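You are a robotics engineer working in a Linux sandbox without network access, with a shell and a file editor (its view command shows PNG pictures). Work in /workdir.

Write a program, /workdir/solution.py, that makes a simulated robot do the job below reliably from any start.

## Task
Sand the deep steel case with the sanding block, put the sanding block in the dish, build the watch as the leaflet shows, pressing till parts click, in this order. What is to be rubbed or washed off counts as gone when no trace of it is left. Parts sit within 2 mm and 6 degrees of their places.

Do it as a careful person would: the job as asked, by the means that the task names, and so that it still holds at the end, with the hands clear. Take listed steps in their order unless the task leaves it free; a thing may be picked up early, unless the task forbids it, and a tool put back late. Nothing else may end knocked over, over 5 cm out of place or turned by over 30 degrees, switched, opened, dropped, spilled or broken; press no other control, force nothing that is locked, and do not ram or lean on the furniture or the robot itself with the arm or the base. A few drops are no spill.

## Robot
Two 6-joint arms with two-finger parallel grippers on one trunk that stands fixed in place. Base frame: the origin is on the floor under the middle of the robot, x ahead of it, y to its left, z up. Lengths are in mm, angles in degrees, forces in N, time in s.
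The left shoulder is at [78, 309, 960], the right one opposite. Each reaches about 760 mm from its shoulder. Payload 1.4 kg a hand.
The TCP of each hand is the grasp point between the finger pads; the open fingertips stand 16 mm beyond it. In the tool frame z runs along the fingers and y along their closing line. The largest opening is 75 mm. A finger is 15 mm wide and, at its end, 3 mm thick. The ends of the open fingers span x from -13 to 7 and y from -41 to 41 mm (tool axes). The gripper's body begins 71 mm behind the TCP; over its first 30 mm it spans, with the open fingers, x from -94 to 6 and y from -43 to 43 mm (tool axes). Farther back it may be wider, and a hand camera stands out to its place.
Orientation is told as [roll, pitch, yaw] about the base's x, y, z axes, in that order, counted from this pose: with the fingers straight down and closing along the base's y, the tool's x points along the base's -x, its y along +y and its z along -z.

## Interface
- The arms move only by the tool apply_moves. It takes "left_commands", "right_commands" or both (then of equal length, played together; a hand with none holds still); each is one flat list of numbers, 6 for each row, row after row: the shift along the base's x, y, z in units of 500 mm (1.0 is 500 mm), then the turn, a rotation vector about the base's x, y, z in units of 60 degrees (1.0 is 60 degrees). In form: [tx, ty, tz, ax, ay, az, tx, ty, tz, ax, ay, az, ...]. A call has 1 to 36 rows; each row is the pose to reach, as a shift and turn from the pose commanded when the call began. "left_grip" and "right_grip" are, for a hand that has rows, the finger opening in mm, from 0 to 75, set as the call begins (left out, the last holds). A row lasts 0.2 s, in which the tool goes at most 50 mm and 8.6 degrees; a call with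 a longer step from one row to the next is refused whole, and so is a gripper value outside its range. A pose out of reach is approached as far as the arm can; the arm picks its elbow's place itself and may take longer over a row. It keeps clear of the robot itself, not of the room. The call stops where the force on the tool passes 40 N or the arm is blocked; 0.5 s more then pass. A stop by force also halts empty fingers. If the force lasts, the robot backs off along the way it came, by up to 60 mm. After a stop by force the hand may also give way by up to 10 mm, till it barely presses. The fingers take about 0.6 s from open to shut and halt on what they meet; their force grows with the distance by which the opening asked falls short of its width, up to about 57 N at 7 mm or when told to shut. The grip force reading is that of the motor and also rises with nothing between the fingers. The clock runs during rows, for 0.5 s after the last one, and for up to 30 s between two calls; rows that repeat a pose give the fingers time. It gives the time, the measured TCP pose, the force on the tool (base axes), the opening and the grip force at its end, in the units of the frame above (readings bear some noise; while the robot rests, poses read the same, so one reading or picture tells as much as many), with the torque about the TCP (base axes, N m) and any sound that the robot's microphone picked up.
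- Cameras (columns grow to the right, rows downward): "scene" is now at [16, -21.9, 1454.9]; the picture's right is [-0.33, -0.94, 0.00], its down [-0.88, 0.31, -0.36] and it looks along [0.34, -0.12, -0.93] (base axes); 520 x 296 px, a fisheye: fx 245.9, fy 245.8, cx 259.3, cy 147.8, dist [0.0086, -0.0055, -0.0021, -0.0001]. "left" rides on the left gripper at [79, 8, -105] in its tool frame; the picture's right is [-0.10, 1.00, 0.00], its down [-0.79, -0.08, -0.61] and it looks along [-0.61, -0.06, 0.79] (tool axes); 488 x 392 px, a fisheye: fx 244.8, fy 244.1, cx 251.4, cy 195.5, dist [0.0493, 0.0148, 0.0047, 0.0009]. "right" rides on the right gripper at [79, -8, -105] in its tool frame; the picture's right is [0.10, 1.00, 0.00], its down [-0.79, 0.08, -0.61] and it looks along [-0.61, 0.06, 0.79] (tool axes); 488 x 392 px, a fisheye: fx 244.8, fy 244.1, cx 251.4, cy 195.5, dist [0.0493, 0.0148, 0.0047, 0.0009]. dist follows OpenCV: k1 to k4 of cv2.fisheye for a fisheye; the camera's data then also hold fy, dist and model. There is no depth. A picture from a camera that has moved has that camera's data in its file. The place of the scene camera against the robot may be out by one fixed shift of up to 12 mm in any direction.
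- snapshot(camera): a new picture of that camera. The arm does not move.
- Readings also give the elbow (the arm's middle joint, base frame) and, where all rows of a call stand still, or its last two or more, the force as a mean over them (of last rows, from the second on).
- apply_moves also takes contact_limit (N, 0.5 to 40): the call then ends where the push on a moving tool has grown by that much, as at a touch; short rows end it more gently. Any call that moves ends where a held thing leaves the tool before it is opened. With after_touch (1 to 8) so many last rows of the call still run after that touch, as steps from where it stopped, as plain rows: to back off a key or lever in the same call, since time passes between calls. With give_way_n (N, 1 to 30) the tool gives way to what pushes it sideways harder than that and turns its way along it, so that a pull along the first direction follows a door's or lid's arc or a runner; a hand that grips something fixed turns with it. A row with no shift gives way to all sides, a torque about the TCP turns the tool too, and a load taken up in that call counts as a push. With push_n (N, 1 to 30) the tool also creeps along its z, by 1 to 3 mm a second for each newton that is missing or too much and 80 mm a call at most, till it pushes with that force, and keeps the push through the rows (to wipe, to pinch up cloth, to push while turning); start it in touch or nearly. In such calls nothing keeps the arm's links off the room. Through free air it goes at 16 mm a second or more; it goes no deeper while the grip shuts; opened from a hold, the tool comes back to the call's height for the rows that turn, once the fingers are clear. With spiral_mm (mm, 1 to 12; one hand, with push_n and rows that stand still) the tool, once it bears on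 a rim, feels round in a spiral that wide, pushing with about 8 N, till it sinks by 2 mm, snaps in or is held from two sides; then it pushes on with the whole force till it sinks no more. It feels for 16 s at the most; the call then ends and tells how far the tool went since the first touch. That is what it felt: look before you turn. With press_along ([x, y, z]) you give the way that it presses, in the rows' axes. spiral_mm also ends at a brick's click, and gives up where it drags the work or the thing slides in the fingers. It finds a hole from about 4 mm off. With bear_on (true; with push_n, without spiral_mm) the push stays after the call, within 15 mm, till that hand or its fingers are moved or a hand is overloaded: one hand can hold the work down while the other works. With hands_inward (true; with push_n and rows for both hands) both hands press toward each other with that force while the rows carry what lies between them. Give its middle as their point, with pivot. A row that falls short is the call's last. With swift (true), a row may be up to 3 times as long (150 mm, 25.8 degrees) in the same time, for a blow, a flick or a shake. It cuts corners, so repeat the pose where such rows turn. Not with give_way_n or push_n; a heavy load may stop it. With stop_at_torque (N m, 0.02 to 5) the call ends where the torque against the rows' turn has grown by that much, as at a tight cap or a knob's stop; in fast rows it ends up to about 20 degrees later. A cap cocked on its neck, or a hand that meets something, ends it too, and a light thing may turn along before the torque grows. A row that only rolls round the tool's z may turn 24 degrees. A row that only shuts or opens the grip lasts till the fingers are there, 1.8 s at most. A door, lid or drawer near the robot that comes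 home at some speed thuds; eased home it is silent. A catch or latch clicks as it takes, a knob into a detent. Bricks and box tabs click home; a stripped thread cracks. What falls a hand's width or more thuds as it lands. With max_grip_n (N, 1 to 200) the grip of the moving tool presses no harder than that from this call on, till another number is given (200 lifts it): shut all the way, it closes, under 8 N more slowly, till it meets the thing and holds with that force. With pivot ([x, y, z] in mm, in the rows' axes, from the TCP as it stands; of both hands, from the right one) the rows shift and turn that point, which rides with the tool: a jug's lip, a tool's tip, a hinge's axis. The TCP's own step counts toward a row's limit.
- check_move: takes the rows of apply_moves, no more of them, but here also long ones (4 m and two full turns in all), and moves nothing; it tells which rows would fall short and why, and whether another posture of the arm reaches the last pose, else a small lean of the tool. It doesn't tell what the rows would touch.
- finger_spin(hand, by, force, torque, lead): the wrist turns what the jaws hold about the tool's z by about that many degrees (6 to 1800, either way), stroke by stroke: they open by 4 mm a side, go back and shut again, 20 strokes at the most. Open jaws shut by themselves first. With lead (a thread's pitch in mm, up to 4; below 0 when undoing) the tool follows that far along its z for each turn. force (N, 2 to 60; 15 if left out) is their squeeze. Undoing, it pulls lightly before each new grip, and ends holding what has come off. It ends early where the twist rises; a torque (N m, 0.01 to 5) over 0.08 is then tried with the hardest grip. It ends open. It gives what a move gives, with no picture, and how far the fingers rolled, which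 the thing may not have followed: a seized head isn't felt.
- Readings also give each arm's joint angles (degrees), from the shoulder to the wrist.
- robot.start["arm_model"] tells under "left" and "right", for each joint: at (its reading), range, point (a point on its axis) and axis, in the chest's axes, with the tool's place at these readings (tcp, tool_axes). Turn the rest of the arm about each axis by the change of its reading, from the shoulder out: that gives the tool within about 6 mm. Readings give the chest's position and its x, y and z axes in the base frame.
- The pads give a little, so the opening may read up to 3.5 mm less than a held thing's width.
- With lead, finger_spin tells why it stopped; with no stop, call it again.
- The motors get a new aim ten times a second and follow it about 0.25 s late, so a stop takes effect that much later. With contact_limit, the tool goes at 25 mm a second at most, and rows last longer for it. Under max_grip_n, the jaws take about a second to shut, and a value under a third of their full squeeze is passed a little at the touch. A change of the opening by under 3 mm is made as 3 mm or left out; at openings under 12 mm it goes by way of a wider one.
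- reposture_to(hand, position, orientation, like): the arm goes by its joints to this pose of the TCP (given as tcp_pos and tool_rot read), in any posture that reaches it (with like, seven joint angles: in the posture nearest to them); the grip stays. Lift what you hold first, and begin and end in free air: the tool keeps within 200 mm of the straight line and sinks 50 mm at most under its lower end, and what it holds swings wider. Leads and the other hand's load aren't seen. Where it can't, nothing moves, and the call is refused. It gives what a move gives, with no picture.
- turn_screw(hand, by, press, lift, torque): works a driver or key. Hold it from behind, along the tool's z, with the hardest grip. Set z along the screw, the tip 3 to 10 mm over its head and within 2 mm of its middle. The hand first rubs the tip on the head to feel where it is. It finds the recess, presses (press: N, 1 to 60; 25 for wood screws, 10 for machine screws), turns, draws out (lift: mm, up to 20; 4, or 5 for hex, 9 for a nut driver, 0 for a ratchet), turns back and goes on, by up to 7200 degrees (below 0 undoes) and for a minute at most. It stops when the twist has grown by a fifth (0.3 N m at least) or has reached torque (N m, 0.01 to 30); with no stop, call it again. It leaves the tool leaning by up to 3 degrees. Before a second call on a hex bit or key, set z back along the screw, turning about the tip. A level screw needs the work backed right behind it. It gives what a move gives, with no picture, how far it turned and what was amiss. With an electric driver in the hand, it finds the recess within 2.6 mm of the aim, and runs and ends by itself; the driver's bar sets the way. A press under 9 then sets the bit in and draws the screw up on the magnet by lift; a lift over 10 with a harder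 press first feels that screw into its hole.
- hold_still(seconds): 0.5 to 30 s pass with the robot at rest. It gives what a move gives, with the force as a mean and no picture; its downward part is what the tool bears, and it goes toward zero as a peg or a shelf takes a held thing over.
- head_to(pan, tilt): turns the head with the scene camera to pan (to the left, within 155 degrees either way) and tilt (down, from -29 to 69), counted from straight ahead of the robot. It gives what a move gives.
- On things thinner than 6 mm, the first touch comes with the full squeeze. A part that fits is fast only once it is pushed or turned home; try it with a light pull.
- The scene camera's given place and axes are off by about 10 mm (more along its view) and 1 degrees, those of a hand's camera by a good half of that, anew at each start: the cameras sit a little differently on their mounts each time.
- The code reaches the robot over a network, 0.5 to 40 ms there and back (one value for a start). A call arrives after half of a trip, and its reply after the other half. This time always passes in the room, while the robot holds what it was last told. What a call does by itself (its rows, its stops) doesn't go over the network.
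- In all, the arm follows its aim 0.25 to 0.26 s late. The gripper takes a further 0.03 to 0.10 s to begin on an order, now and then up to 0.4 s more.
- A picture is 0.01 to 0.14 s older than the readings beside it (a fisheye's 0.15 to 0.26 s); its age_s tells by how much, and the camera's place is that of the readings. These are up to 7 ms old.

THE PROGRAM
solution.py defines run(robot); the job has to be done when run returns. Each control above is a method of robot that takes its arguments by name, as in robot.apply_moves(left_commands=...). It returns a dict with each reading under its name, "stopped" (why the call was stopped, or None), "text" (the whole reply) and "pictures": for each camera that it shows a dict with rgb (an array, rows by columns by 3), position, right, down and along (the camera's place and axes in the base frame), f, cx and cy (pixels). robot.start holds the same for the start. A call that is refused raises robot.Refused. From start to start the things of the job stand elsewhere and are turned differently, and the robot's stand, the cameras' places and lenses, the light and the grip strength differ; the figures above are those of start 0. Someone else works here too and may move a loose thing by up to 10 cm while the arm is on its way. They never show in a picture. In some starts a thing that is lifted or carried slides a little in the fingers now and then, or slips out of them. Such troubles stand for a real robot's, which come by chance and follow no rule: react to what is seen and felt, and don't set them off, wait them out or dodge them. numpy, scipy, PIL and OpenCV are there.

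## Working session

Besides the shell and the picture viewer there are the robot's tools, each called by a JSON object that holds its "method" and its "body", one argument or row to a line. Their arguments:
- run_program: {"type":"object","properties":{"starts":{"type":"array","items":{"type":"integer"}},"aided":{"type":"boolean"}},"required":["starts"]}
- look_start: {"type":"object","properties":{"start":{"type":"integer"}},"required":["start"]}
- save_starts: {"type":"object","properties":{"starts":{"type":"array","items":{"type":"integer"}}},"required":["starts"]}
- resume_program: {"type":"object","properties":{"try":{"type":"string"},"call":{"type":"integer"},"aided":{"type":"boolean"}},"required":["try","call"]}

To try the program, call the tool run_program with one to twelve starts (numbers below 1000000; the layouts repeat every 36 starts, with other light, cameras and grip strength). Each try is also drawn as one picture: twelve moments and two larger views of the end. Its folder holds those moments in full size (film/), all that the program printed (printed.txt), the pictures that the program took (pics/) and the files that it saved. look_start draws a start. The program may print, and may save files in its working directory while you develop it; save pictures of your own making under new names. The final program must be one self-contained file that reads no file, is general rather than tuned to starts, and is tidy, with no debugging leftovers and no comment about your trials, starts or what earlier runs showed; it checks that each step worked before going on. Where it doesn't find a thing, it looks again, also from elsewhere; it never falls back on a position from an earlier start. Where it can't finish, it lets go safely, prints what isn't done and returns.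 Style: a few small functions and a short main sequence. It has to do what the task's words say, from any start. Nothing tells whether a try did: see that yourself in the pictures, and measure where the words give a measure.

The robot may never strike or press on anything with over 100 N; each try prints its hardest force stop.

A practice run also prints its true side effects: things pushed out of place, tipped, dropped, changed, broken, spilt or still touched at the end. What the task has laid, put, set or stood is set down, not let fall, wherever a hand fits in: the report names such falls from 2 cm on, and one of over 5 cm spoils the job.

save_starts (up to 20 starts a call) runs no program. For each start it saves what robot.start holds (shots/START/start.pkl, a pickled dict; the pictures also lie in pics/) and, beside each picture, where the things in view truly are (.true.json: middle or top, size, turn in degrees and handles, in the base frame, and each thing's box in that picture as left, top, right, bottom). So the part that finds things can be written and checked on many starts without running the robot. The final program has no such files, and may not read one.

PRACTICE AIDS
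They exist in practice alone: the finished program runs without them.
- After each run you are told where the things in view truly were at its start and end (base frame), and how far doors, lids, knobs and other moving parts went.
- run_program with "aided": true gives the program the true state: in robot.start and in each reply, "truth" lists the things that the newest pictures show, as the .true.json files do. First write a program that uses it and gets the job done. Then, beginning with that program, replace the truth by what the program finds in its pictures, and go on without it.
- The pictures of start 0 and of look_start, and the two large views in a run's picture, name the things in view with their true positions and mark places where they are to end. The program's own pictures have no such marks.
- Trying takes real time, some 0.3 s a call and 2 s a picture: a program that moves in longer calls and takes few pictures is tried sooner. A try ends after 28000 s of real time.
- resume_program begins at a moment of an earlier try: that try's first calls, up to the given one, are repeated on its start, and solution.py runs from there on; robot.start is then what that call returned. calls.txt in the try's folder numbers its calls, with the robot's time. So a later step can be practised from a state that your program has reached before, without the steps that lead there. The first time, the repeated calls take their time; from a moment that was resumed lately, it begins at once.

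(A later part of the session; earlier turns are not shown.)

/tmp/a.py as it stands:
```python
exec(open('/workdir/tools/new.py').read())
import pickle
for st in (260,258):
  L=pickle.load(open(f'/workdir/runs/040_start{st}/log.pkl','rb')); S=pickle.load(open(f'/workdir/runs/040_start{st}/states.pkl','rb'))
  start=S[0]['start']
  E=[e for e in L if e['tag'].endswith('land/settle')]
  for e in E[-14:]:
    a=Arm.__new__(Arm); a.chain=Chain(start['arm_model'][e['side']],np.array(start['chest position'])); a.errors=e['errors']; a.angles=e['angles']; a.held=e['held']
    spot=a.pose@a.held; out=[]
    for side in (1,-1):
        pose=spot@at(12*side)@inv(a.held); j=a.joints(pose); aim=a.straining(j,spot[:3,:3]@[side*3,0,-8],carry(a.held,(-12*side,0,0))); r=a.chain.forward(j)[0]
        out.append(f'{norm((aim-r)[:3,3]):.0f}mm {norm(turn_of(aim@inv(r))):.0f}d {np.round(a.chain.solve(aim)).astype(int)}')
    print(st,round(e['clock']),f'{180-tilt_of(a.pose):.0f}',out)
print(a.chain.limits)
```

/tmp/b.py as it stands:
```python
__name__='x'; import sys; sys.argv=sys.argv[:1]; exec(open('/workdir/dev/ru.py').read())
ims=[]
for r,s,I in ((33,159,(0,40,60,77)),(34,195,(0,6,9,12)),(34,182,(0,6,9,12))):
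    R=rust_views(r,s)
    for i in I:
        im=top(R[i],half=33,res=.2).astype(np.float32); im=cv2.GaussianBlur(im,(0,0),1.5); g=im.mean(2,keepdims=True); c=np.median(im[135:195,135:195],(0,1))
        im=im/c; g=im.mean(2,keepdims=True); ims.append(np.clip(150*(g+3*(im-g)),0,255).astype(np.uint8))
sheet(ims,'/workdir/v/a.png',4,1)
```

```bash
cd /workdir && ls && wc -l src/*.py && cat mk.sh && ls dev | head -100
```

```text
__pycache__
dev
ev
lg
mk.sh
pics
rs
runs
shots
solution.py
src
st
start0
tools
v
   98 src/10_geometry.py
  107 src/20_shapes.py
  100 src/25_things.py
  166 src/30_view.py
  139 src/35_search.py
  254 src/40_arm.py
  173 src/50_bench.py
  103 src/60_plan.py
  211 src/70_handle.py
  233 src/80_job.py
 1584 total
#!/bin/bash
# ./mk.sh            -> clean solution.py
# ./mk.sh a.py b.py  -> src + dev/a.py + harness + dev/b.py ... ("H" stands for the harness)
cd /workdir; cat src/*.py > solution.py
for f in "$@"; do if [ $f = H ]; then cat dev/harness.py; else cat dev/$f; fi >> solution.py; done
python3 -m py_compile solution.py && wc -l solution.py
an1.py
an2.py
arm0.py
ba.py
ba2.py
ba4.pkl
board4.pkl
cal1.py
cal2.py
cal3.py
cal4.py
cal5.py
cam.py
caseviews.pkl
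core0.py
core1.py
core2.py
cy0.py
cy1.py
e1.py
e10.py
e11.py
e12.py
e13.py
e2.py
e3.py
e4.py
e5.py
e6.py
e7.py
e8.py
e9.py
e_drift.py
fing4.pkl
g1.py
g2.py
g3.py
g4.py
g5.py
g6.py
g7.py
geom0.py
h1.py
h2.py
h3.py
h4.py
h5.py
h6.py
h7.py
h8.py
harness.py
holder4.pkl
hrows.pkl
hviews.pkl
kin.py
ld0.py
ld1.py
lib0.py
loadviews.pkl
lviews.pkl
m1.pkl
m1.py
m2.py
m3.py
nosand.py
o1.py
o2.py
o3.npy
o3.py
o4.py
o5.py
o6.py
ortho.py
p1.py
p2.py
p3.py
p4.py
p5.py
p6.py
p7.py
p8.py
p9.py
prof.py
pv.py
ru.py
ru2.py
ru3.py
ru4.py
ru5.py
ru6.py
ru7.py
ru8.py
ru9.py
rust.py
s1.py
s2.py
s3.py
s4.py
s5.py
s6.py
```

```bash
cd /workdir && cat src/00* src/10* src/40* 2>/dev/null
```

```text
"""Sands the watch case, puts the sanding block in the dish and builds the watch."""
from functools import cached_property
from typing import NamedTuple

import cv2
import numpy as np
from numpy.linalg import inv, norm
from scipy.ndimage import gaussian_filter, gaussian_filter1d
from scipy.optimize import linprog
from scipy.signal import fftconvolve
from scipy.spatial.transform import Rotation

# ------------------------------------------------------------------ frames (4x4; mm and degrees)

UP = np.array([0.0, 0.0, 1.0])
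FINGERS_DOWN = np.diag([-1.0, 1.0, -1.0])
TABLE = 740.0  # the level that each arm's readings are tied to when it looks at the holder


class Trouble(Exception):
    """A step did not work this time."""


class Defeat(Exception):
    """A step can't be done."""


def frame(rot=np.eye(3), pos=(0, 0, 0)):
    pose = np.eye(4)
    pose[:3, :3], pose[:3, 3] = rot, pos
    return pose


def turn(vector):
    return Rotation.from_rotvec(vector, degrees=True).as_matrix()


def turn_of(pose):
    return Rotation.from_matrix(pose[..., :3, :3]).as_rotvec(degrees=True)


def at(x=0.0, y=0.0, z=0.0, yaw=0.0):
    return frame(turn([0, 0, yaw]), (x, y, z))


def yaw_of(pose):
    """Taken from the y axis, so that a tool's yaw does not depend on its lean."""
    return np.degrees(np.arctan2(-pose[..., 0, 1], pose[..., 1, 1]))


def tilt_of(pose):
    return np.degrees(np.arccos(np.clip(pose[2, 2], -1, 1)))


def levelled(pose, z=None):
    return at(pose[0, 3], pose[1, 3], pose[2, 3] if z is None else z, yaw_of(pose))


def carry(pose, points):
    return np.asarray(points, float) @ pose[:3, :3].T + pose[:3, 3]


def wrap(angle):
    return (angle + 180) % 360 - 180


def apart(a, b):
    """Distance of two frames, seen from above."""
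    return norm(a[:2, 3] - b[:2, 3])


def unmoved(a, b):
    return apart(a, b) + 20 * norm(a[:2, 0] - b[:2, 0]) < 7


def between(start, end, share):
    return frame(turn(share * turn_of(end @ inv(start))) @ start[:3, :3],
                 start[:3, 3] + share * (end[:3, 3] - start[:3, 3]))


def polar(radius, angle):
    return radius * np.array([np.cos(np.radians(angle)), np.sin(np.radians(angle))])


def rect(x0, x1, y0, y1):
    return np.array([[x0, y0], [x1, y0], [x1, y1], [x0, y1]], float)


def rounded(half_x, half_y, radius, steps=5):
    angles = np.radians([90 * (corner + share) for corner in range(4) for share in np.linspace(0, 1, steps)])
    centres = np.repeat([[1, 1], [-1, 1], [-1, -1], [1, -1]], steps, 0) * [half_x - radius, half_y - radius]
    return centres + radius * np.c_[np.cos(angles), np.sin(angles)]


def disc(radius, x=0.0, y=0.0, sides=48):
    angles = np.arange(sides) * 2 * np.pi / sides
    return [x, y] + radius / np.cos(np.pi / sides) * np.c_[np.cos(angles), np.sin(angles)]


# ------------------------------------------------------------------ the arms

JOINTS = [0, 1, 3, 4, 5, 6]  # the third reading is no joint on these arms
STIFFNESS = np.array([80, 80, 80, 10, 10, 10.0])  # N m a radian
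SAG = np.array([0, -.18, .12, -.39, 0, 0])  # degrees that a joint gives for each mm that a degree lifts the tool
DRIFT = np.diag([.1, .1, .1, .2, .2, .2, .3, .3, .3]) ** 2  # how much an arm's errors may change from look to look
TIP = (0, 0, 17)  # between the fingertips
CRUISE = TABLE + 46  # nothing but the leaflets stands this high


def fingertips(yaw, lean):
    """The tool's pose with its fingertips' lowest corner at the origin; lean points them away from the camera."""
    corner, inset = np.interp(lean, [-8, 8], [-5.5, 6.5]), np.interp(lean, [-25, -8, 8, 30], [-1, -3, 3, 1.5])
    tool = frame(turn([0, -lean, 0]) @ FINGERS_DOWN) @ at(-corner, 0, -17)
    return at(yaw=yaw) @ at(-inset) @ tool


def finger_outline(width):
    """The fingers' outline as the hand camera sees it, in the tool's frame."""
    rows, sight = [], np.array([-.5, 0, .86])
    lines = (((6.5, 2.62, 16), (6.5, 7.39, -10.86), (0, 1, 0), 12), ((6.5, .3, 16), (6.5, 2.3, 16), (0, 0, 1), 4),
             ((6.5, 7.39, -10.86), (6.65, 15.12, -30), (0, 1, 0), 20), ((6.5, 0, 16), (-5.57, 0, 16), (0, -1, 0), 5),
             ((-5.57, 0, 16), (-30, .68, -12), (0, -1, 0), 20))
    for side in ([1, 1, 1], [1, -1, 1]):
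        for start, end, out, count in lines:
            start, end = (np.add(point, [0, width / 2, 0]) * side for point in (start, end))
            rows += [[*(start + share * (end - start)), *(end - start) / norm(end - start), *sight, *-sight,
                      *np.multiply(out, side), *DARK] for share in (np.arange(count) + .5) / count]
    return Thing("fingers", [], [np.array(rows)])


def hand_hulls(width):
    """Corners of the convex pieces of the hand: two for each finger, the body and the camera."""
    tip = [(x, y, 16) for x in (6.5, -5.6) for y in (0, 2.6)]
    middle = [(x, y, -11) for x in (6.5, -30) for y in (0, 7.4)]
    root = [(7, 0, -56), (7, 27, -56), (-60, 0, -40), (-60, 20, -50)]
    fingers = [np.add(piece, [0, width / 2, 0]) * [1, side, 1]
               for side in (1, -1) for piece in (tip + middle, middle + root)]
    body = [(x, y, z) for x in (-94, -45, 8) for y in np.linspace(-1, 1, 3) * max(45, width / 2 + 28) for z in (-60, -100)]
    camera = [(x, y, z) for x in (65, 101) for y in (-28, 28) for z in (-92, -125)]
    return [*fingers, np.array(body, float), np.array(camera, float)]


class Chain:
    """An arm's kinematics; each method takes any number of poses at once."""

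    def __init__(self, model, chest):
        self.home, self.limits = np.array(model["at"])[JOINTS], np.array(model["range"])[JOINTS]
        self.axes = np.array(model["axis"])[JOINTS]
        self.axes /= norm(self.axes, axis=1)[:, None]
        self.points = np.array(model["point"])[JOINTS] + chest
        left, _, right = np.linalg.svd(np.array(model["tool_axes"]).T)
        self.tool = frame(left @ right, np.add(model["tcp"], chest))

    def forward(self, angles):
        """The tool's pose and how it changes with each joint (mm and degrees a degree)."""
        pose = np.broadcast_to(np.eye(4), (*angles.shape[:-1], 4, 4))
        axes, points = [], []
        for k, (axis, point) in enumerate(zip(self.axes, self.points)):
            axes.append(pose[..., :3, :3] @ axis)
            points.append(pose[..., :3, :3] @ point + pose[..., :3, 3])
            cross = np.zeros((4, 4))
            cross[:3, :3], cross[:3, 3] = np.cross(np.eye(3), axis), np.cross(point, axis)
            angle = np.radians(angles[..., k] - self.home[k])[..., None, None]
            pose = pose @ (np.eye(4) + np.sin(angle) * cross + (1 - np.cos(angle)) * cross @ cross)
        pose = pose @ self.tool
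        rates = [np.concatenate([np.radians(np.cross(axis, pose[..., :3, 3] - point)), axis], -1)
                 for axis, point in zip(axes, points)]
        return pose, np.stack(rates, -1)

    def bearing(self, pose):
        return np.degrees(np.arctan2(pose[..., 1, 3] - self.points[0, 1], pose[..., 0, 3] - self.points[0, 0]))

    def solve(self, pose):
        """Joint angles for a pose; far beyond the limits where it is out of reach."""
        swing = self.bearing(pose) - self.bearing(self.tool)
        angles = np.broadcast_to([0, 50, 60, 60, 90, 0.0], (*pose.shape[:-2], 6)).copy()
        angles[..., 0] = wrap(self.home[0] + swing * self.axes[0, 2])
        angles[..., 5] = wrap(self.home[5] + (yaw_of(pose) - yaw_of(self.tool) - swing) * self.axes[5, 2])
        for _ in range(14):
            now, rates = self.forward(angles)
            miss = np.concatenate([pose[..., :3, 3] - now[..., :3, 3], turn_of(pose @ inv(now))], -1)
            step = np.linalg.solve(rates + 1e-9 * np.eye(6), miss[..., None])[..., 0]
            angles += step * 20 / np.maximum(abs(step).max(-1, keepdims=True), 20)
        return np.where(abs(miss).max(-1, keepdims=True) < .05, angles, 999)

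    def room(self, angles):
        """Degrees to the nearest limit, or mm to where the arm is stretched out if that is less."""
        bend = angles[..., 2] - 12
        return np.minimum(np.minimum(angles - self.limits[:, 0], self.limits[:, 1] - angles).min(-1), bend * abs(bend) / 50)


class Arm:
    """One arm. Its joints are read with offsets and its place with a shift; looks at known things tell both."""

    def __init__(self, robot, side):
        self.robot, self.side = robot, side
        self.chain = Chain(robot.start["arm_model"][side], np.array(robot.start["chest position"]))
        self.errors = np.array([0, -2.1, 1.2, .8, 0, 0, 6, 0, -3])
        self.doubt = np.diag([1.5, .7, .7, 2.5, 2.5, 3, 20, 20, 10]) ** 2
        self.balance, self.tied, self.clicks = 1.0, False, 0
        self.lags = []  # by how much the tool trailed its aim when it came down here
        self.shunned = []  # tool poses at which something went wrong
        self.load = self.held = None  # the thing in the fingers, and its pose in the tool's frame
        self.note(robot.start)
        self.aim = self.read
        self.mount = self.find_mount(robot.start["pictures"][side])

    def find_mount(self, picture):
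        """Where the camera truly sits on the hand, from the outline of the fingers."""
        given = inv(self.read) @ camera_pose(picture)
        view, fingers = View(picture, given), finger_outline(self.width)
        return inv(best_of(view.fit(fingers, at(*shift), (4, 4, 4, .5, .5, .5), (16, 12, 8, 5, 3, 2))
                           for shift in (np.zeros(3), *6 * np.eye(3), *-6 * np.eye(3))).pose) @ given

    def note(self, reply):
        rot = Rotation.from_euler("xyz", reply[self.side + "_tool_rot"], degrees=True).as_matrix()
        self.read = frame(rot @ FINGERS_DOWN, reply[self.side + "_tcp_pos"])
        self.angles = self.chain.solve(self.read)
        if self.angles[0] == 999:
            self.angles = np.array(reply[self.side + "_joint angles"])[JOINTS]
        self.width = reply[self.side + "_grip_width"]
        self.clicks += sum(line.count("snap") for line in reply["text"].splitlines() if line.startswith("heard"))

    def sag(self, angles):
        return SAG * self.chain.forward(angles)[1][..., 2, :]

    def truly(self, angles, errors):
        """Where the tool truly is at these readings of the joints."""
        pose = self.chain.forward(angles + errors[..., :6] + self.sag(angles))[0]
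        pose[..., :3, 3] += errors[..., 6:]
        return pose

    def joints(self, pose):
        """What the joints read when the tool truly is at this pose."""
        angles = self.chain.solve(at(*-self.errors[6:]) @ pose) - self.errors[:6]
        return angles - self.sag(angles - self.sag(angles))

    @property
    def pose(self):
        return self.truly(self.angles, self.errors)

    def look(self):
        self.note(self.robot.hold_still(seconds=.6))  # a picture is older than the readings
        picture = self.robot.snapshot(camera=self.side)["pictures"][self.side]
        view = View(picture, self.pose @ self.mount, self.balance, self.angles)
        for hull in hand_hulls(self.width)[:-1]:
            view.hide(carry(self.pose, hull))
        return view

    def anchor(self, view, seen, known):
        """Learns from the fit of a fixed thing that is seen elsewhere than it is known to be."""
        trials = self.errors + 1e-2 * np.vstack([np.zeros(9), np.eye(9)])
        gaps = inv(known) @ self.truly(view.angles, trials) @ self.mount @ inv(view.pose) @ seen.pose
        misses = np.c_[gaps[:, :3, 3], turn_of(gaps)]
        rates, noise = (misses[1:] - misses[0]).T * 1e2, inv(seen.certainty)
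        noise *= 4 + 150 * np.trace(noise[3:, 3:])
        self.doubt += DRIFT
        gain = self.doubt @ rates.T @ inv(rates @ self.doubt @ rates.T + noise)
        self.errors = self.errors - gain @ misses[0]
        self.doubt -= gain @ rates @ self.doubt
        view.pose = self.truly(view.angles, self.errors) @ self.mount

    def play(self, aims, step=45, opening=None, **options):
        """Commands these poses (as the motors read them) at up to step mm a row; tells whether all were run."""
        if opening is not None:
            options[self.side + "_grip"] = float(np.clip(opening, 0, 75))
        path = []
        for start, end in zip([self.aim, *aims], aims):
            count = int(max(norm(end[:3, 3] - start[:3, 3]) / step, norm(turn_of(end @ inv(start))) / 8)) + 1
            path += [between(start, end, (k + 1) / count) for k in range(count)]
        for first in range(0, len(path), 36):
            rows = path[first:first + 36]
            options[self.side + "_commands"] = [
                float(number) for aim in rows
                for number in (*(aim[:3, 3] - self.aim[:3, 3]) / 500, *turn_of(aim @ inv(self.aim)) / 60)]
            try:
                reply = self.robot.apply_moves(**options)
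            except self.robot.Refused as refusal:
                raise Trouble(f"a move was refused: {refusal}") from None
            self.note(reply)
            stopped = reply["stopped"] or "out of reach" in reply["text"]
            self.aim = self.read if stopped else rows[-1]
            if self.load and self.width < self.load.width - 6:
                lost, self.load = self.load, None
                lost.pose = levelled(self.pose @ self.held, TABLE)
                raise Trouble(f"the {lost.name} slipped out")
            if stopped:
                return False
        return True

    def insist(self, went_well, pose, what_else):
        if not went_well:
            self.shunned.append(pose)
            raise Trouble(f"the {self.side} arm {what_else}")

    def rise(self, by, step=12, aside=0.0):
        return self.play([at(*by * UP + aside) @ self.aim] * 2, step)

    def grip(self, opening, rows=4, **options):
        return self.play([self.aim] * rows, opening=opening, **options)

    def lowest(self, poses):
        """The height of the lowest point of the fingertips and the load, at these tool poses."""
        points = [TIP, *(carry(self.held, self.load.corners) if self.load else ())]
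        return (poses[..., 2, :3] @ np.transpose(points)).min(-1) + poses[..., 2, 3]

    def travel(self, pose, opening=None):
        """Rises over the things on the table and swings by the joints to a pose, or to over it."""
        if self.lowest(self.pose) < CRUISE - 5:
            self.rise(CRUISE - self.lowest(self.pose))
        goal = self.joints(at(z=max(CRUISE - self.lowest(pose), 0)) @ pose)
        self.insist(self.chain.room(goal) > -8, pose, "can't reach")
        self.doubt += DRIFT * norm(goal - self.angles) / 20
        rows = int(1.6 * norm((goal - self.angles) / [3, 3, 3, 5, 5, 5])) + 2
        shares = np.sin(np.arange(rows + 1) / rows * np.pi / 2) ** 2
        path = self.chain.forward(self.angles + shares[:, None] * (goal - self.angles))[0]
        path[:, 2, 3] += np.interp(shares, [0, 1], self.lowest(path[[0, -1]])) - self.lowest(path)
        self.insist(self.play([*path[1:], path[-1]], opening=opening), pose, "was stopped on its way")
        self.lags = []
        if norm(self.aim[:3, 3] - self.read[:3, 3]) > 7:
            self.aim = self.read

    def park(self):
        pose = at(260, 420 * np.sign(self.chain.points[0, 1]), TABLE + 180) @ fingertips(0, 0)
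        if apart(self.pose, pose) > 40:
            self.travel(pose)

    def arrive(self, pose, aside=0.0):
        """Comes down on a pose with all joints moving, and makes up for the lag that they show on the way."""
        angles = self.joints(pose)
        self.insist(self.chain.room(angles) > -8, pose, "can't reach")
        starts = self.joints(np.array([frame(turn([*tilt, 0]) @ pose[:3, :3], pose[:3, 3] + 21 * UP + aside)
                                       for tilt in disc(4.4, sides=12)]))
        best = np.argmax(np.minimum(abs(starts - angles).min(1), self.chain.room(starts) + 3))
        self.insist(self.chain.room(starts[best]) > -8, pose, "can't reach")
        start, end = self.chain.forward(np.array([starts[best], angles]))[0]
        self.insist(self.play([start] * 2, 8), pose, "was stopped")
        for share in (.35, .65):
            self.play([between(start, end, share)] * 2, 4)
            self.lags.append([*(self.aim - self.read)[:3, 3], *turn_of(self.aim @ inv(self.read))])
        lag = np.mean(self.lags[-6:], 0)
        self.play([frame(turn(lag[3:]) @ end[:3, :3], end[:3, 3] + lag[:3])] * 2, 3)

    def straining(self, angles, force, point, most=np.inf):
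        """The aim at which the soft joints, held at these angles, put just this force on a point of the tool.

        The force is scaled down where that aim would lie over most mm away.
        """
        pose, rates = self.chain.forward(angles + self.errors[:6] + self.sag(angles))
        wrench = np.r_[np.degrees(force), np.cross(pose[:3, :3] @ point, force)]
        give = np.degrees(wrench @ rates / 1000 / STIFFNESS)
        return self.chain.forward(angles + give * min(1, most / norm(rates[:3] @ give)))[0]
```

```bash
cd /workdir && cat src/50* src/60* src/25*
```

```text
# ------------------------------------------------------------------ what lies where

FOUND = .45  # the score from which a thing counts as seen


class Bench:
    """The arms, the things and the bare places of the table."""

    def __init__(self, robot):
        self.arms = [Arm(robot, side) for side in ("left", "right")]
        self.holder, self.case, self.block = make_holder(), make_case(), make_block()
        self.board, self.rest, self.dish = self.trays = make_trays()
        self.ring, self.dial, self.glass, self.bezel = self.round_parts = make_round_parts()
        self.buckle, self.tail = self.straps = make_straps()
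        self.parts = [self.block, self.tail, self.buckle, self.dial, self.ring, self.bezel, self.glass]  # not yet fitted
        self.things = [make_shelf(), self.holder, self.case, *self.loose]
        self.bare = np.zeros(GRID.shape[:2], np.uint8)
        self.active = None

    @property
    def loose(self):
        return [*self.trays, *self.parts]

    @property
    def loaded(self):
        return [arm for arm in self.arms if arm.load]

    @property
    def clicks(self):
        return sum(arm.clicks for arm in self.arms)

    def fitted(self, part):
        self.parts.remove(part)
        for arm in self.arms:
            arm.clicks = 0

    def use(self, arm):
        if arm is not self.active:
            self.arms[arm is self.arms[0]].park()
            self.active = arm

    def holding(self, thing):
        return next((arm for arm in self.arms if arm.load is thing), None)

    def others(self, thing):
        return [other for other in self.things if other is not thing and other.pose is not None]

    def look(self, arm):
        """Takes a picture and sets by it the arm's errors, its load, the things nearby and the bare places."""
        view = arm.look()
        if not arm.tied:
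            arm.balance = view.balance = colour_balance(view)
        if arm.load:
            arm.load.pose = arm.pose @ arm.held
        self.tie(arm, view)
        if arm.load:
            self.watch_load(view, arm)
        if self.holder in view.things:
            self.locate_case(view)
        for thing in self.loose:
            if thing.pose is not None and thing is not arm.load and norm(thing.middle - arm.pose[:3, 3]) < 150:
                self.detect([view], thing, anywhere=False)
        if arm.tied:
            points = level(TABLE)
            bare = (view.sharpness(points) > .1) & (view.sample(view.project(points), view.materials["table"]) > .5)
            self.bare |= cv2.morphologyEx(bare.astype(np.uint8), cv2.MORPH_OPEN, np.ones((4, 4)))
        return view

    def tie(self, arm, view):
        """The holder is fixed, level and square to the table: it shows how the arm's readings are off."""
        def fit(guess):
            return view.fit(holder, guess, (10, 10, 10, 3, 3, 3), (14, 8, 5, 3, 2, 2), self.others(holder))

        holder = self.holder
        seen = fit(holder.pose) if arm.tied else best_of(fit(guess.pose) for guess in likely_poses(view, holder, TABLE))
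        if .5 < seen.quality < .88:  # its long edges may fit though it lies farther along
            shifted = best_of(fit(seen.pose @ at(y=along)) for along in (-12, 12))
            seen = shifted if shifted.quality > seen.quality + .04 else seen
        if seen.quality < .62 or view.shows(view.project(carry(seen.pose, holder.edges[:, :3]))).mean() < .55:
            return
        if holder.pose is None:
            holder.pose = at(*seen.pose[:2, 3], TABLE, 15 * round(yaw_of(seen.pose) / 15))
            self.case.pose = holder.pose @ at(z=CASE_FOOT)
        arm.anchor(view, seen, holder.pose)
        arm.tied = True
        view.things.append(holder)

    def locate_case(self, view):
        """The case has some play between the holder's pins."""
        case = self.case
        if apart(view.pose, case.pose) < 170:
            quality, pose, _ = view.fit(case, case.pose, (1.5, 1.5, .1, .1, .1, .1), (4, 3, 2, 2), self.others(case))
            if quality > .6 and apart(pose, self.holder.pose) < 3:
                case.pose = at(*.6 * (pose - case.pose)[:2, 3]) @ case.pose

    def seated(self, part, pose):
        gap = (inv(self.case.pose @ part.seat) @ pose)[:3, 3]
        return norm(gap[:2]) < 3 and abs(gap[2]) < 2

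    def match(self, view, thing, guess, spread):
        """Fits a loose thing near a guess; the quality also tells how well it is seen and how its colours agree."""
        others = self.others(thing)
        guess = view.vote(thing, guess, others)
        if thing is self.dial:
            guess = turned_to_twelve(view, guess)
        quality, pose, _ = view.fit(thing, guess, spread, (4, 3, 2, 2), others)
        core = carry(pose, (thing.edges[:, :3] + thing.centre) / 2)
        if thing in self.parts and any(other.covers(core).mean() > .7 for other in others if other in self.parts):
            return Fit(0.0, pose)
        shown = np.clip(view.sharpness(carry(pose, thing.edges[:, :3])) / .8, 0, 1).mean()
        colours = .5 + likeness(view, thing, pose) / 2 if thing.looks else np.sqrt(quality)
        return Fit(quality * shown ** .3 * colours, pose)

    def fit(self, view, thing, guess, ground):
        """The same where it can rest: in its seat or on the ground, a map of heights."""
        if thing in self.trays:
            if np.mean(ground[cells(carry(guess, thing.edges[:, :3]))] > 0) > .3:
                return Fit(0.0, guess)
            return self.match(view, thing, guess, (6, 6, 4, 1.5, 1.5, 5))
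        if thing.seat is not None and apart(self.case.pose @ thing.seat, guess) < 6:
            seat = self.case.pose @ thing.seat
            fit = self.match(view, thing, levelled(guess, seat[2, 3]), (3, 3, .3, .5, .5, 3))
            if fit.quality > FOUND and self.seated(thing, fit.pose):
                return fit
        on, beside = (resting(thing, guess, heights) for heights in (ground, cv2.erode(ground, np.ones((5, 5)))))
        height = .5 if self.board in view.things and on[2, 3] > TABLE + 10 and thing in self.round_parts else 1.5
        return best_of(self.match(view, thing, rest, (6, 6, height, 1, 1, 5) if tilt_of(rest) < 1 else (6, 6, 3, 4, 4, 5))
                       for rest in [on, beside][:1 + (abs(on - beside).max() > .1)]
                       if abs(carry(rest, thing.centre) - carry(guess, thing.centre))[2] < 11)

    def detect(self, views, thing, anywhere=True):
        """Looks for a thing in these views, at its last place or anywhere around; tells whether it shows."""
        above = self.loose[self.loose.index(thing):] + [arm.load for arm in self.arms]
        ground = height_map([other for other in self.others(thing) if other not in above])
        guesses = [(view, fit) for view in views for z in thing.levels * anywhere
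                   for fit in likely_poses(view, thing, TABLE + z)
                   if thing.pose is None or apart(fit.pose, thing.pose) < 230]
        guesses = [(view, fit.pose) for view, fit in sorted(guesses, key=lambda guess: -guess[1].quality)[:24]]
        guesses = [(view, thing.pose) for view in views if thing.pose is not None] + guesses
        fits = [(view, self.fit(view, thing, guess, ground)) for view, guess in guesses]
        fits += [(view, glass_on_table(view)) for view in views if thing is self.glass]
        best, seen_in = Fit(FOUND, None), None
        for view, (quality, pose, _) in fits:
            if quality and thing.pose is not None and unmoved(pose, thing.pose):
                quality += .1
            if quality > best.quality:
                best, seen_in = Fit(quality, pose), view
        if seen_in:
            thing.pose = best.pose
            seen_in.things.append(thing)
        return bool(seen_in)

    def watch_load(self, view, arm):
        """Measures how the thing sits in the fingers, where it may have slid."""
        thing = arm.load
        thing.pose = arm.pose @ arm.held
        others = self.others(thing)
        still = view.fit(thing, thing.pose, (.8, .8, .8, 1, 1, 1.5), (2, 2, 2), others)
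        slid = view.fit(thing, view.vote(thing, thing.pose, others), (2, 2, 2.5, 5, 5, 2), (5, 3, 2, 2), others)
        faint = thing is self.glass and apart(thing.pose, self.case.pose) < 40  # the case's rim looks much like it
        quality, pose, _ = slid if slid.quality > max(still.quality + (.3 if faint else .08), .5) else still
        if quality > .3:
            thing.pose, arm.held = pose, inv(arm.pose) @ pose

    def heights(self, skip):
        """Two maps of heights over the table: of the known things, and of what else may stand there."""
        hidden = (self.bare == 0) & (height_map(self.others(None)) == 0)
        depth = CELL * cv2.distanceTransform(hidden.astype(np.uint8), cv2.DIST_L2, 5).clip(0, 200)
        behind = np.inf if self.holder.pose is None else self.holder.pose[0, 3] + 60
        unknown = np.clip(2.3 * (depth - 3), 0, np.where(GRID[..., 0] > behind, 270, 26))
        return height_map(self.others(skip)), unknown


# ------------------------------------------------------------------ planning

LEANS = (-15, -6, 2, 8, 14, 20, 25, 30, 35, 39)
RELAY = 9  # what it costs to set a thing down and take it anew


def hand_points(width):
    """Points on the hand that meet the things on the table first, and some in its camera's sight."""
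    hulls = hand_hulls(width)
    corners = [finger[:4] + share * (finger[4:] - finger[:4]) for finger in (hulls[0], hulls[2])
               for share in (0, .1, .2, .35, .55, .8)]
    middles = [(points[:2] + points[2:]) / 2 for points in corners]
    return np.vstack([*corners, *middles, *hulls[1:], [(75, 0, -80), (70, 0, -60), (62, 0, -40)]])


def pose_costs(arm, poses, width, heights):
    """What speaks against each of these tool poses; infinite where it is out of reach or meets something."""
    flat = poses.reshape(-1, 4, 4)
    costs = np.full(len(flat), np.inf)
    room = arm.chain.room(arm.joints(flat))
    wrist = (flat @ [40, 0, -170, 1])[:, :2]
    near = np.flatnonzero((room > 3) & (norm(wrist - arm.chain.points[0, :2] * [1, -1], axis=1) > 230))
    if len(near):
        room = np.minimum(room[near], 5 + arm.chain.room(arm.joints(at(z=CRUISE - TABLE) @ flat[near])))
        points = (flat[near] @ np.c_[hand_points(width), np.ones(len(hand_points(width)))].T).transpose(0, 2, 1)
        known, unknown = heights
        hit, close, doubtful, tall = (
            (layer[cells(points)] + TABLE - points[..., 2]).max(1).clip(0) for layer in
            (known, cv2.dilate(known, np.ones((5, 5))), unknown, np.where(unknown > 26, unknown + 10, 0)))
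        lean = -np.degrees(np.arcsin(flat[near, 2, 0]))
        cost = ((lean - 8) / 12) ** 2 + 5 * np.clip(1 - room / 18, 0, 1) ** 2 + .2 * close + .6 * hit + .1 * doubtful
        for pose in arm.shunned:
            cost += 5 * ((norm((flat[near] - pose)[:, :3, 3], axis=1) < 9) & (norm(turn_of(flat[near] @ inv(pose)), axis=1) < 10))
        costs[near] = np.where((room > 0) & (hit < 7) & (tall < 3), cost, np.inf)
    return costs.reshape(poses.shape[:-2])


def cheapest(bench, poses, width, extra=0.0, skip=None, arms=None):
    """The arm and the tool pose that serve best; an arm that is at work is liked better."""
    heights = bench.heights(skip)
    costs = np.array([pose_costs(arm, poses, width, heights) + extra + .7 * (arm is not bench.active)
                      for arm in arms or bench.arms])
    arm, index = np.unravel_index(costs.argmin(), costs.shape)
    if costs.min() == np.inf:
        raise Trouble("no arm gets there")
    return (arms or bench.arms)[arm], index


def free_spots(bench, thing):
    """A few poses for each yaw where the thing has room on the bare table before the holder."""
    clear = CELL * cv2.distanceTransform(bench.bare & (bench.heights(thing)[0] == 0), cv2.DIST_L2, 5)
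    middles = GRID[::10, ::10].reshape(-1, 2)
    middles = middles[(middles[:, 0] < bench.holder.pose[0, 3] - 50) & (abs(middles[:, 1]) < 260)]
    points, spots = thing.edges[:, :2], []
    for yaw in range(0, 360, 30):
        pose = at(0, 0, TABLE, yaw) @ at(*-thing.corners.mean(0)[:2])
        room = clear[cells(middles[:, None] + points @ pose[:2, :2].T + pose[:2, 3])].min(1)
        order = np.argsort(norm(middles - [340, 0], axis=1) - 6 * np.minimum(room, 25))
        spots += [at(*middles[k]) @ pose for k in order[room[order] > 14][:25:8]]
    return np.array(spots)


def route(bench, thing, places, extra=0.0, then=()):
    """The arm, its hold (the tool's pose on the thing) and the index of the place to go for.

    Where no hold serves both ends, a free spot to change the hold at is given instead of the index.
    A hold that also serves for one place of each set in then is liked better.
    """
    def costs(arm, poses, holds):
        return pose_costs(arm, poses[:, None] @ holds, thing.width + 9, heights)

    def best(goals, toll):
        choices = [(np.inf, None, None, None)]
        for arm, (holds, first) in starts.items():
            total = first + costs(arm, goals, holds) + np.reshape(toll, (-1, 1))
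            goal, hold = np.unravel_index(total.argmin(), total.shape)
            choices.append((total.min(), arm, holds[hold], goal))
        return min(choices, key=lambda choice: choice[0])

    heights = bench.heights(thing)
    every = np.array([grip @ fingertips(0, lean) for grip in thing.grips for lean in LEANS])
    starts = {arm: (inv(arm.held)[None], np.zeros(1)) for arm in bench.arms if arm.load is thing}
    for arm in [] if starts else bench.arms:
        first = costs(arm, thing.pose[None], every)[0] + .7 * (arm is not bench.active)
        first += (norm((every @ [*TIP, 1])[:, :2] - thing.centre[:2], axis=1) / 25) ** 2
        first += .5 * (norm(turn_of(inv(arm.pose) @ thing.pose @ every), axis=1) > 4)
        first += sum(np.minimum(costs(arm, later, every).min(0) / len(then), RELAY) for later in then)
        if first.min() < np.inf:
            keep = np.argsort(first)[:min(90, np.isfinite(first).sum())]
            starts[arm] = every[keep], first[keep]
    cost, arm, hold, index = best(places, extra)
    spots = free_spots(bench, thing) if cost > RELAY + 3 else []
    if len(spots):
        onward = np.min([(costs(arm, spots, every) + (costs(arm, places, every) + np.reshape(extra, (-1, 1))).min(0)).min(1)
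                         for arm in bench.arms], 0)
        relay = best(spots, onward + RELAY)
        if relay[0] < cost:
            return relay[1], relay[2], spots[relay[3]]
    if cost == np.inf:
        raise Trouble(f"no hold on the {thing.name} serves")
    return arm, hold, int(index)


CASE_FOOT = 21.7  # how high the holder bears the case
FLOOR, RIM = 2.8, 11.3  # heights in the case
DISH_FLOOR = 4
HALF_TURN, FULL_TURN = range(0, 180, 6), range(0, 360, 6)


def side_grips(height, places):
    return [at(x, 0, height, yaw) for x in places for yaw in (0, 180)]


def mirrored(half):
    return np.array([(x, -y) for x, y in half] + [(x, y) for x, y in half[::-1] if y], float)


def make_holder():
    """The holder has the case's middle as its origin; x points to the crown and y to twelve o'clock."""
    return Thing("holder", [
        Prism(rect(-31.7, 31.7, -144.9, 105.1), .6, 5.4, PLATE, LIGHT, PLATE, gap=4),
        Prism(rect(-24.9, 24.9, -22.9, 22.9), 6.8, 21.3, YELLOW, LIGHT, YELLOW),
        Prism(rect(-5.4, 5.4, -138.1, 98.2), 6.8, 21.6, YELLOW, LIGHT, YELLOW, gap=3.5),
        *(Prism(disc(2.6, x, y, 8), 21.4, 28.5) for x in (-17.5, 17.5) for y in (-16.5, 16.5))],
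        looks=[("yellow", rect(-2, 2, -130, -35)), ("yellow", rect(-2, 2, 35, 90))], around=[rect(-45, 18, -150, 110)],
        height=19, yaws=range(-45, 46, 3))


def make_shelf():
    """The robot's own plate, on which its arms stand."""
    shelf = Thing("shelf", [Prism(rect(-100, 165, -420, 420), 0, 130)])
    shelf.pose = at(z=TABLE)
    return shelf


def make_case():
    ring = disc(1, sides=12)
    wall = [Prism(np.array([18.4 * a, 20.8 * a, 20.8 * b, 18.4 * b]), 0, RIM) for a, b in zip(ring, np.roll(ring, -1, 0))]
    lugs = [rect(*sorted((10.9 * x, 13.6 * x)), *sorted((17 * y, 29.6 * y))) for x in (1, -1) for y in (1, -1)]
    return Thing("case", [Prism(disc(19, sides=12), 0, FLOOR), *wall, Prism(rect(21, 26.5, -2.5, 2.5), 2, 7),
                          *(Prism(lug, 1, 5.4) for lug in lugs)],
                 [prism_edges(disc(21.4), 2.4, 9.3, None, None, STEEL), *(flat_edges(lug, 5.4, LUG, 1.3) for lug in lugs)])


def make_trays():
    board = Thing("parts board", [Prism(rect(-67.6, 67.6, -60, 60), 0, 7.6, WOOD, LIGHT, gap=3),
                                  *(Prism(disc(14, x, y, 16), 7.6, 17) for x in (-35, 35) for y in (-28, 28))],
                  looks=[("wood", rect(-62, 62, -54, 54))], around=[rect(-76, 76, -69, 69)], height=7, yaws=HALF_TURN)
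    rest = Thing("strap rest", [Prism(rect(-59.7, 59.7, -44.7, 44.7), 0, 8.5, WOOD, LIGHT, gap=3),
                                *(Prism(rect(x - 3, x + 3, -38, 38), 8.5, 17) for x in (-34, 0, 34))],
                 looks=[("wood", rect(-54, 54, -39, 39))], around=[rect(-68, 68, -54, 54)], height=8, yaws=HALF_TURN)
    walls = [rect(-45, 45, y, y + 4) for y in (-40, 36)] + [rect(x, x + 4, -40, 40) for x in (-45, 41)]
    dish = Thing("dish", [Prism(rounded(44, 39, 17), 0, DISH_FLOOR), *(Prism(wall, DISH_FLOOR, 14) for wall in walls)],
                 [prism_edges(rounded(44.8, 39.4, 17), 0, 15.4, CHINA)],
                 [("white", rounded(39, 34, 14))], [rounded(56, 51, 24)], 13, HALF_TURN)
    return board, rest, dish


def make_block():
    ends = [moved(flat_edges(rect(-20.7, -.4, -11.7, 11.7), 21.1, WOOD), at(yaw=yaw) @ frame(turn([0, 90, 0])))
            for yaw in (0, 180)]
    return Part("sanding block", [Prism(rect(-21.05, 21.05, -12.2, 12.2), 0, 21.9, PLATE)],
                [flat_edges(rect(-17.2, 17.2, -6.7, 6.7), 22.1, YELLOW, 1.5), *ends],
                [("yellow", rect(-14, 14, -4, 4)), ("dark", rect(-20, 20, -11, 11))], [rect(-23, 23, -13, 13)],
                22, HALF_TURN, width=24.5, grips=side_grips(7.5, [0]), force=200)


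def make_round_parts():
    def part(name, solids, marks, looks, height, width, grip, seat, drop):
        return Part(name, solids, marks, *looks, height=height, levels=(0, 17), span=(7, 7, 0), width=width,
                    grips=[at(z=grip, yaw=yaw) for yaw in range(0, 360, 15)], seat=at(z=seat), drop=drop)

    hands = [line_edges(polar(3, angle), polar(length, angle), 6.8, LIGHT, 1) for length, angle in ((14, 30), (9.5, 145))]
    numerals = [line_edges(middle - (0, 1.9), middle + (0, 1.9), 6.35, LIGHT, 1.2)
                for middle in (polar(12.8, 90 - 30 * hour) for hour in (1, 3, 4, 5, 6, 7, 8, 9))]
    face = [("blue", disc(16, sides=16))], [disc(23.5, sides=16)]
    return (part("movement ring", [Prism(disc(18.7), 0, 4.1, WHITE, WHITE)],
                 [flat_edges(disc(14.35)[::-1], 4.1, WHITE)], [], 4, 36.5, .8, FLOOR, 9.5),
            part("dial", [Prism(disc(18.05), 5.2, 6.35, BLUE, BLUE), Prism(disc(13, sides=16), 0, 5.2)],
                 hands + numerals, face, 6, 36, 2.8, FLOOR, 7.2),
            part("glass", [Prism(disc(20.28), 1.4, 3.7, VEIL, None, VEIL)], [], [], 3, 39, .8, RIM, 2),
            part("bezel", [Prism(disc(22.7), 0, 6.3, EITHER)],
                 [flat_edges(disc(18.75)[::-1], 6.8, GOLD)], [], 6, 45.5, 2.2, RIM - .5, 4))


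def make_straps():
    """A strap has the end that goes between the lugs as its origin, and x along it."""
    def strap(name, half, seam, marks, places, side):
        length = half[-1][0]
        stitches = [line_edges((6, 8.8 * y), (seam[0], seam[1] * y), 3.8, LIGHT) for y in (1, -1)]
        looks = [("leather", rect(x - 12, x + 12, -4, 4)) for x in (length / 2, 16, length - 18)]
        around = [rect(-7, length + 7, -16, 16), rect(-12, -6, -6, 6), rect(length + 6, length + 12, -6, 6)]
        return Part(name, [Prism(mirrored(half), 0, 3.8, LEATHER, None, LEATHER, gap=2)], stitches + marks, looks, around, 3,
                    FULL_TURN, (0, 17), (12, 6, 6), width=20, grips=side_grips(1.5, places), force=9, sink=6,
                    seat=at(0, 24 * side, 0, 90 * side), drop=5.5, aside=7)

    buckle = [line_edges(start, end, 3.2, EITHER) for start, end in
              (((72, 11), (84, 11)), ((72, -11), (84, -11)), ((73, 0), (83, 0)), ((84.2, -11), (84.2, 11)))]
    tail = [(0, 10.75), (100.4, 10.25), (106.7, 7.9), (111.4, 5.1), (114, 0)]
    return (strap("buckle strap", [(0, 10.8), (72.2, 10.1)], (56, 8.3), buckle, range(6, 72, 8), 1),
            strap("tail strap", tail, (100, 8.15), [], range(10, 100, 12), -1))
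```

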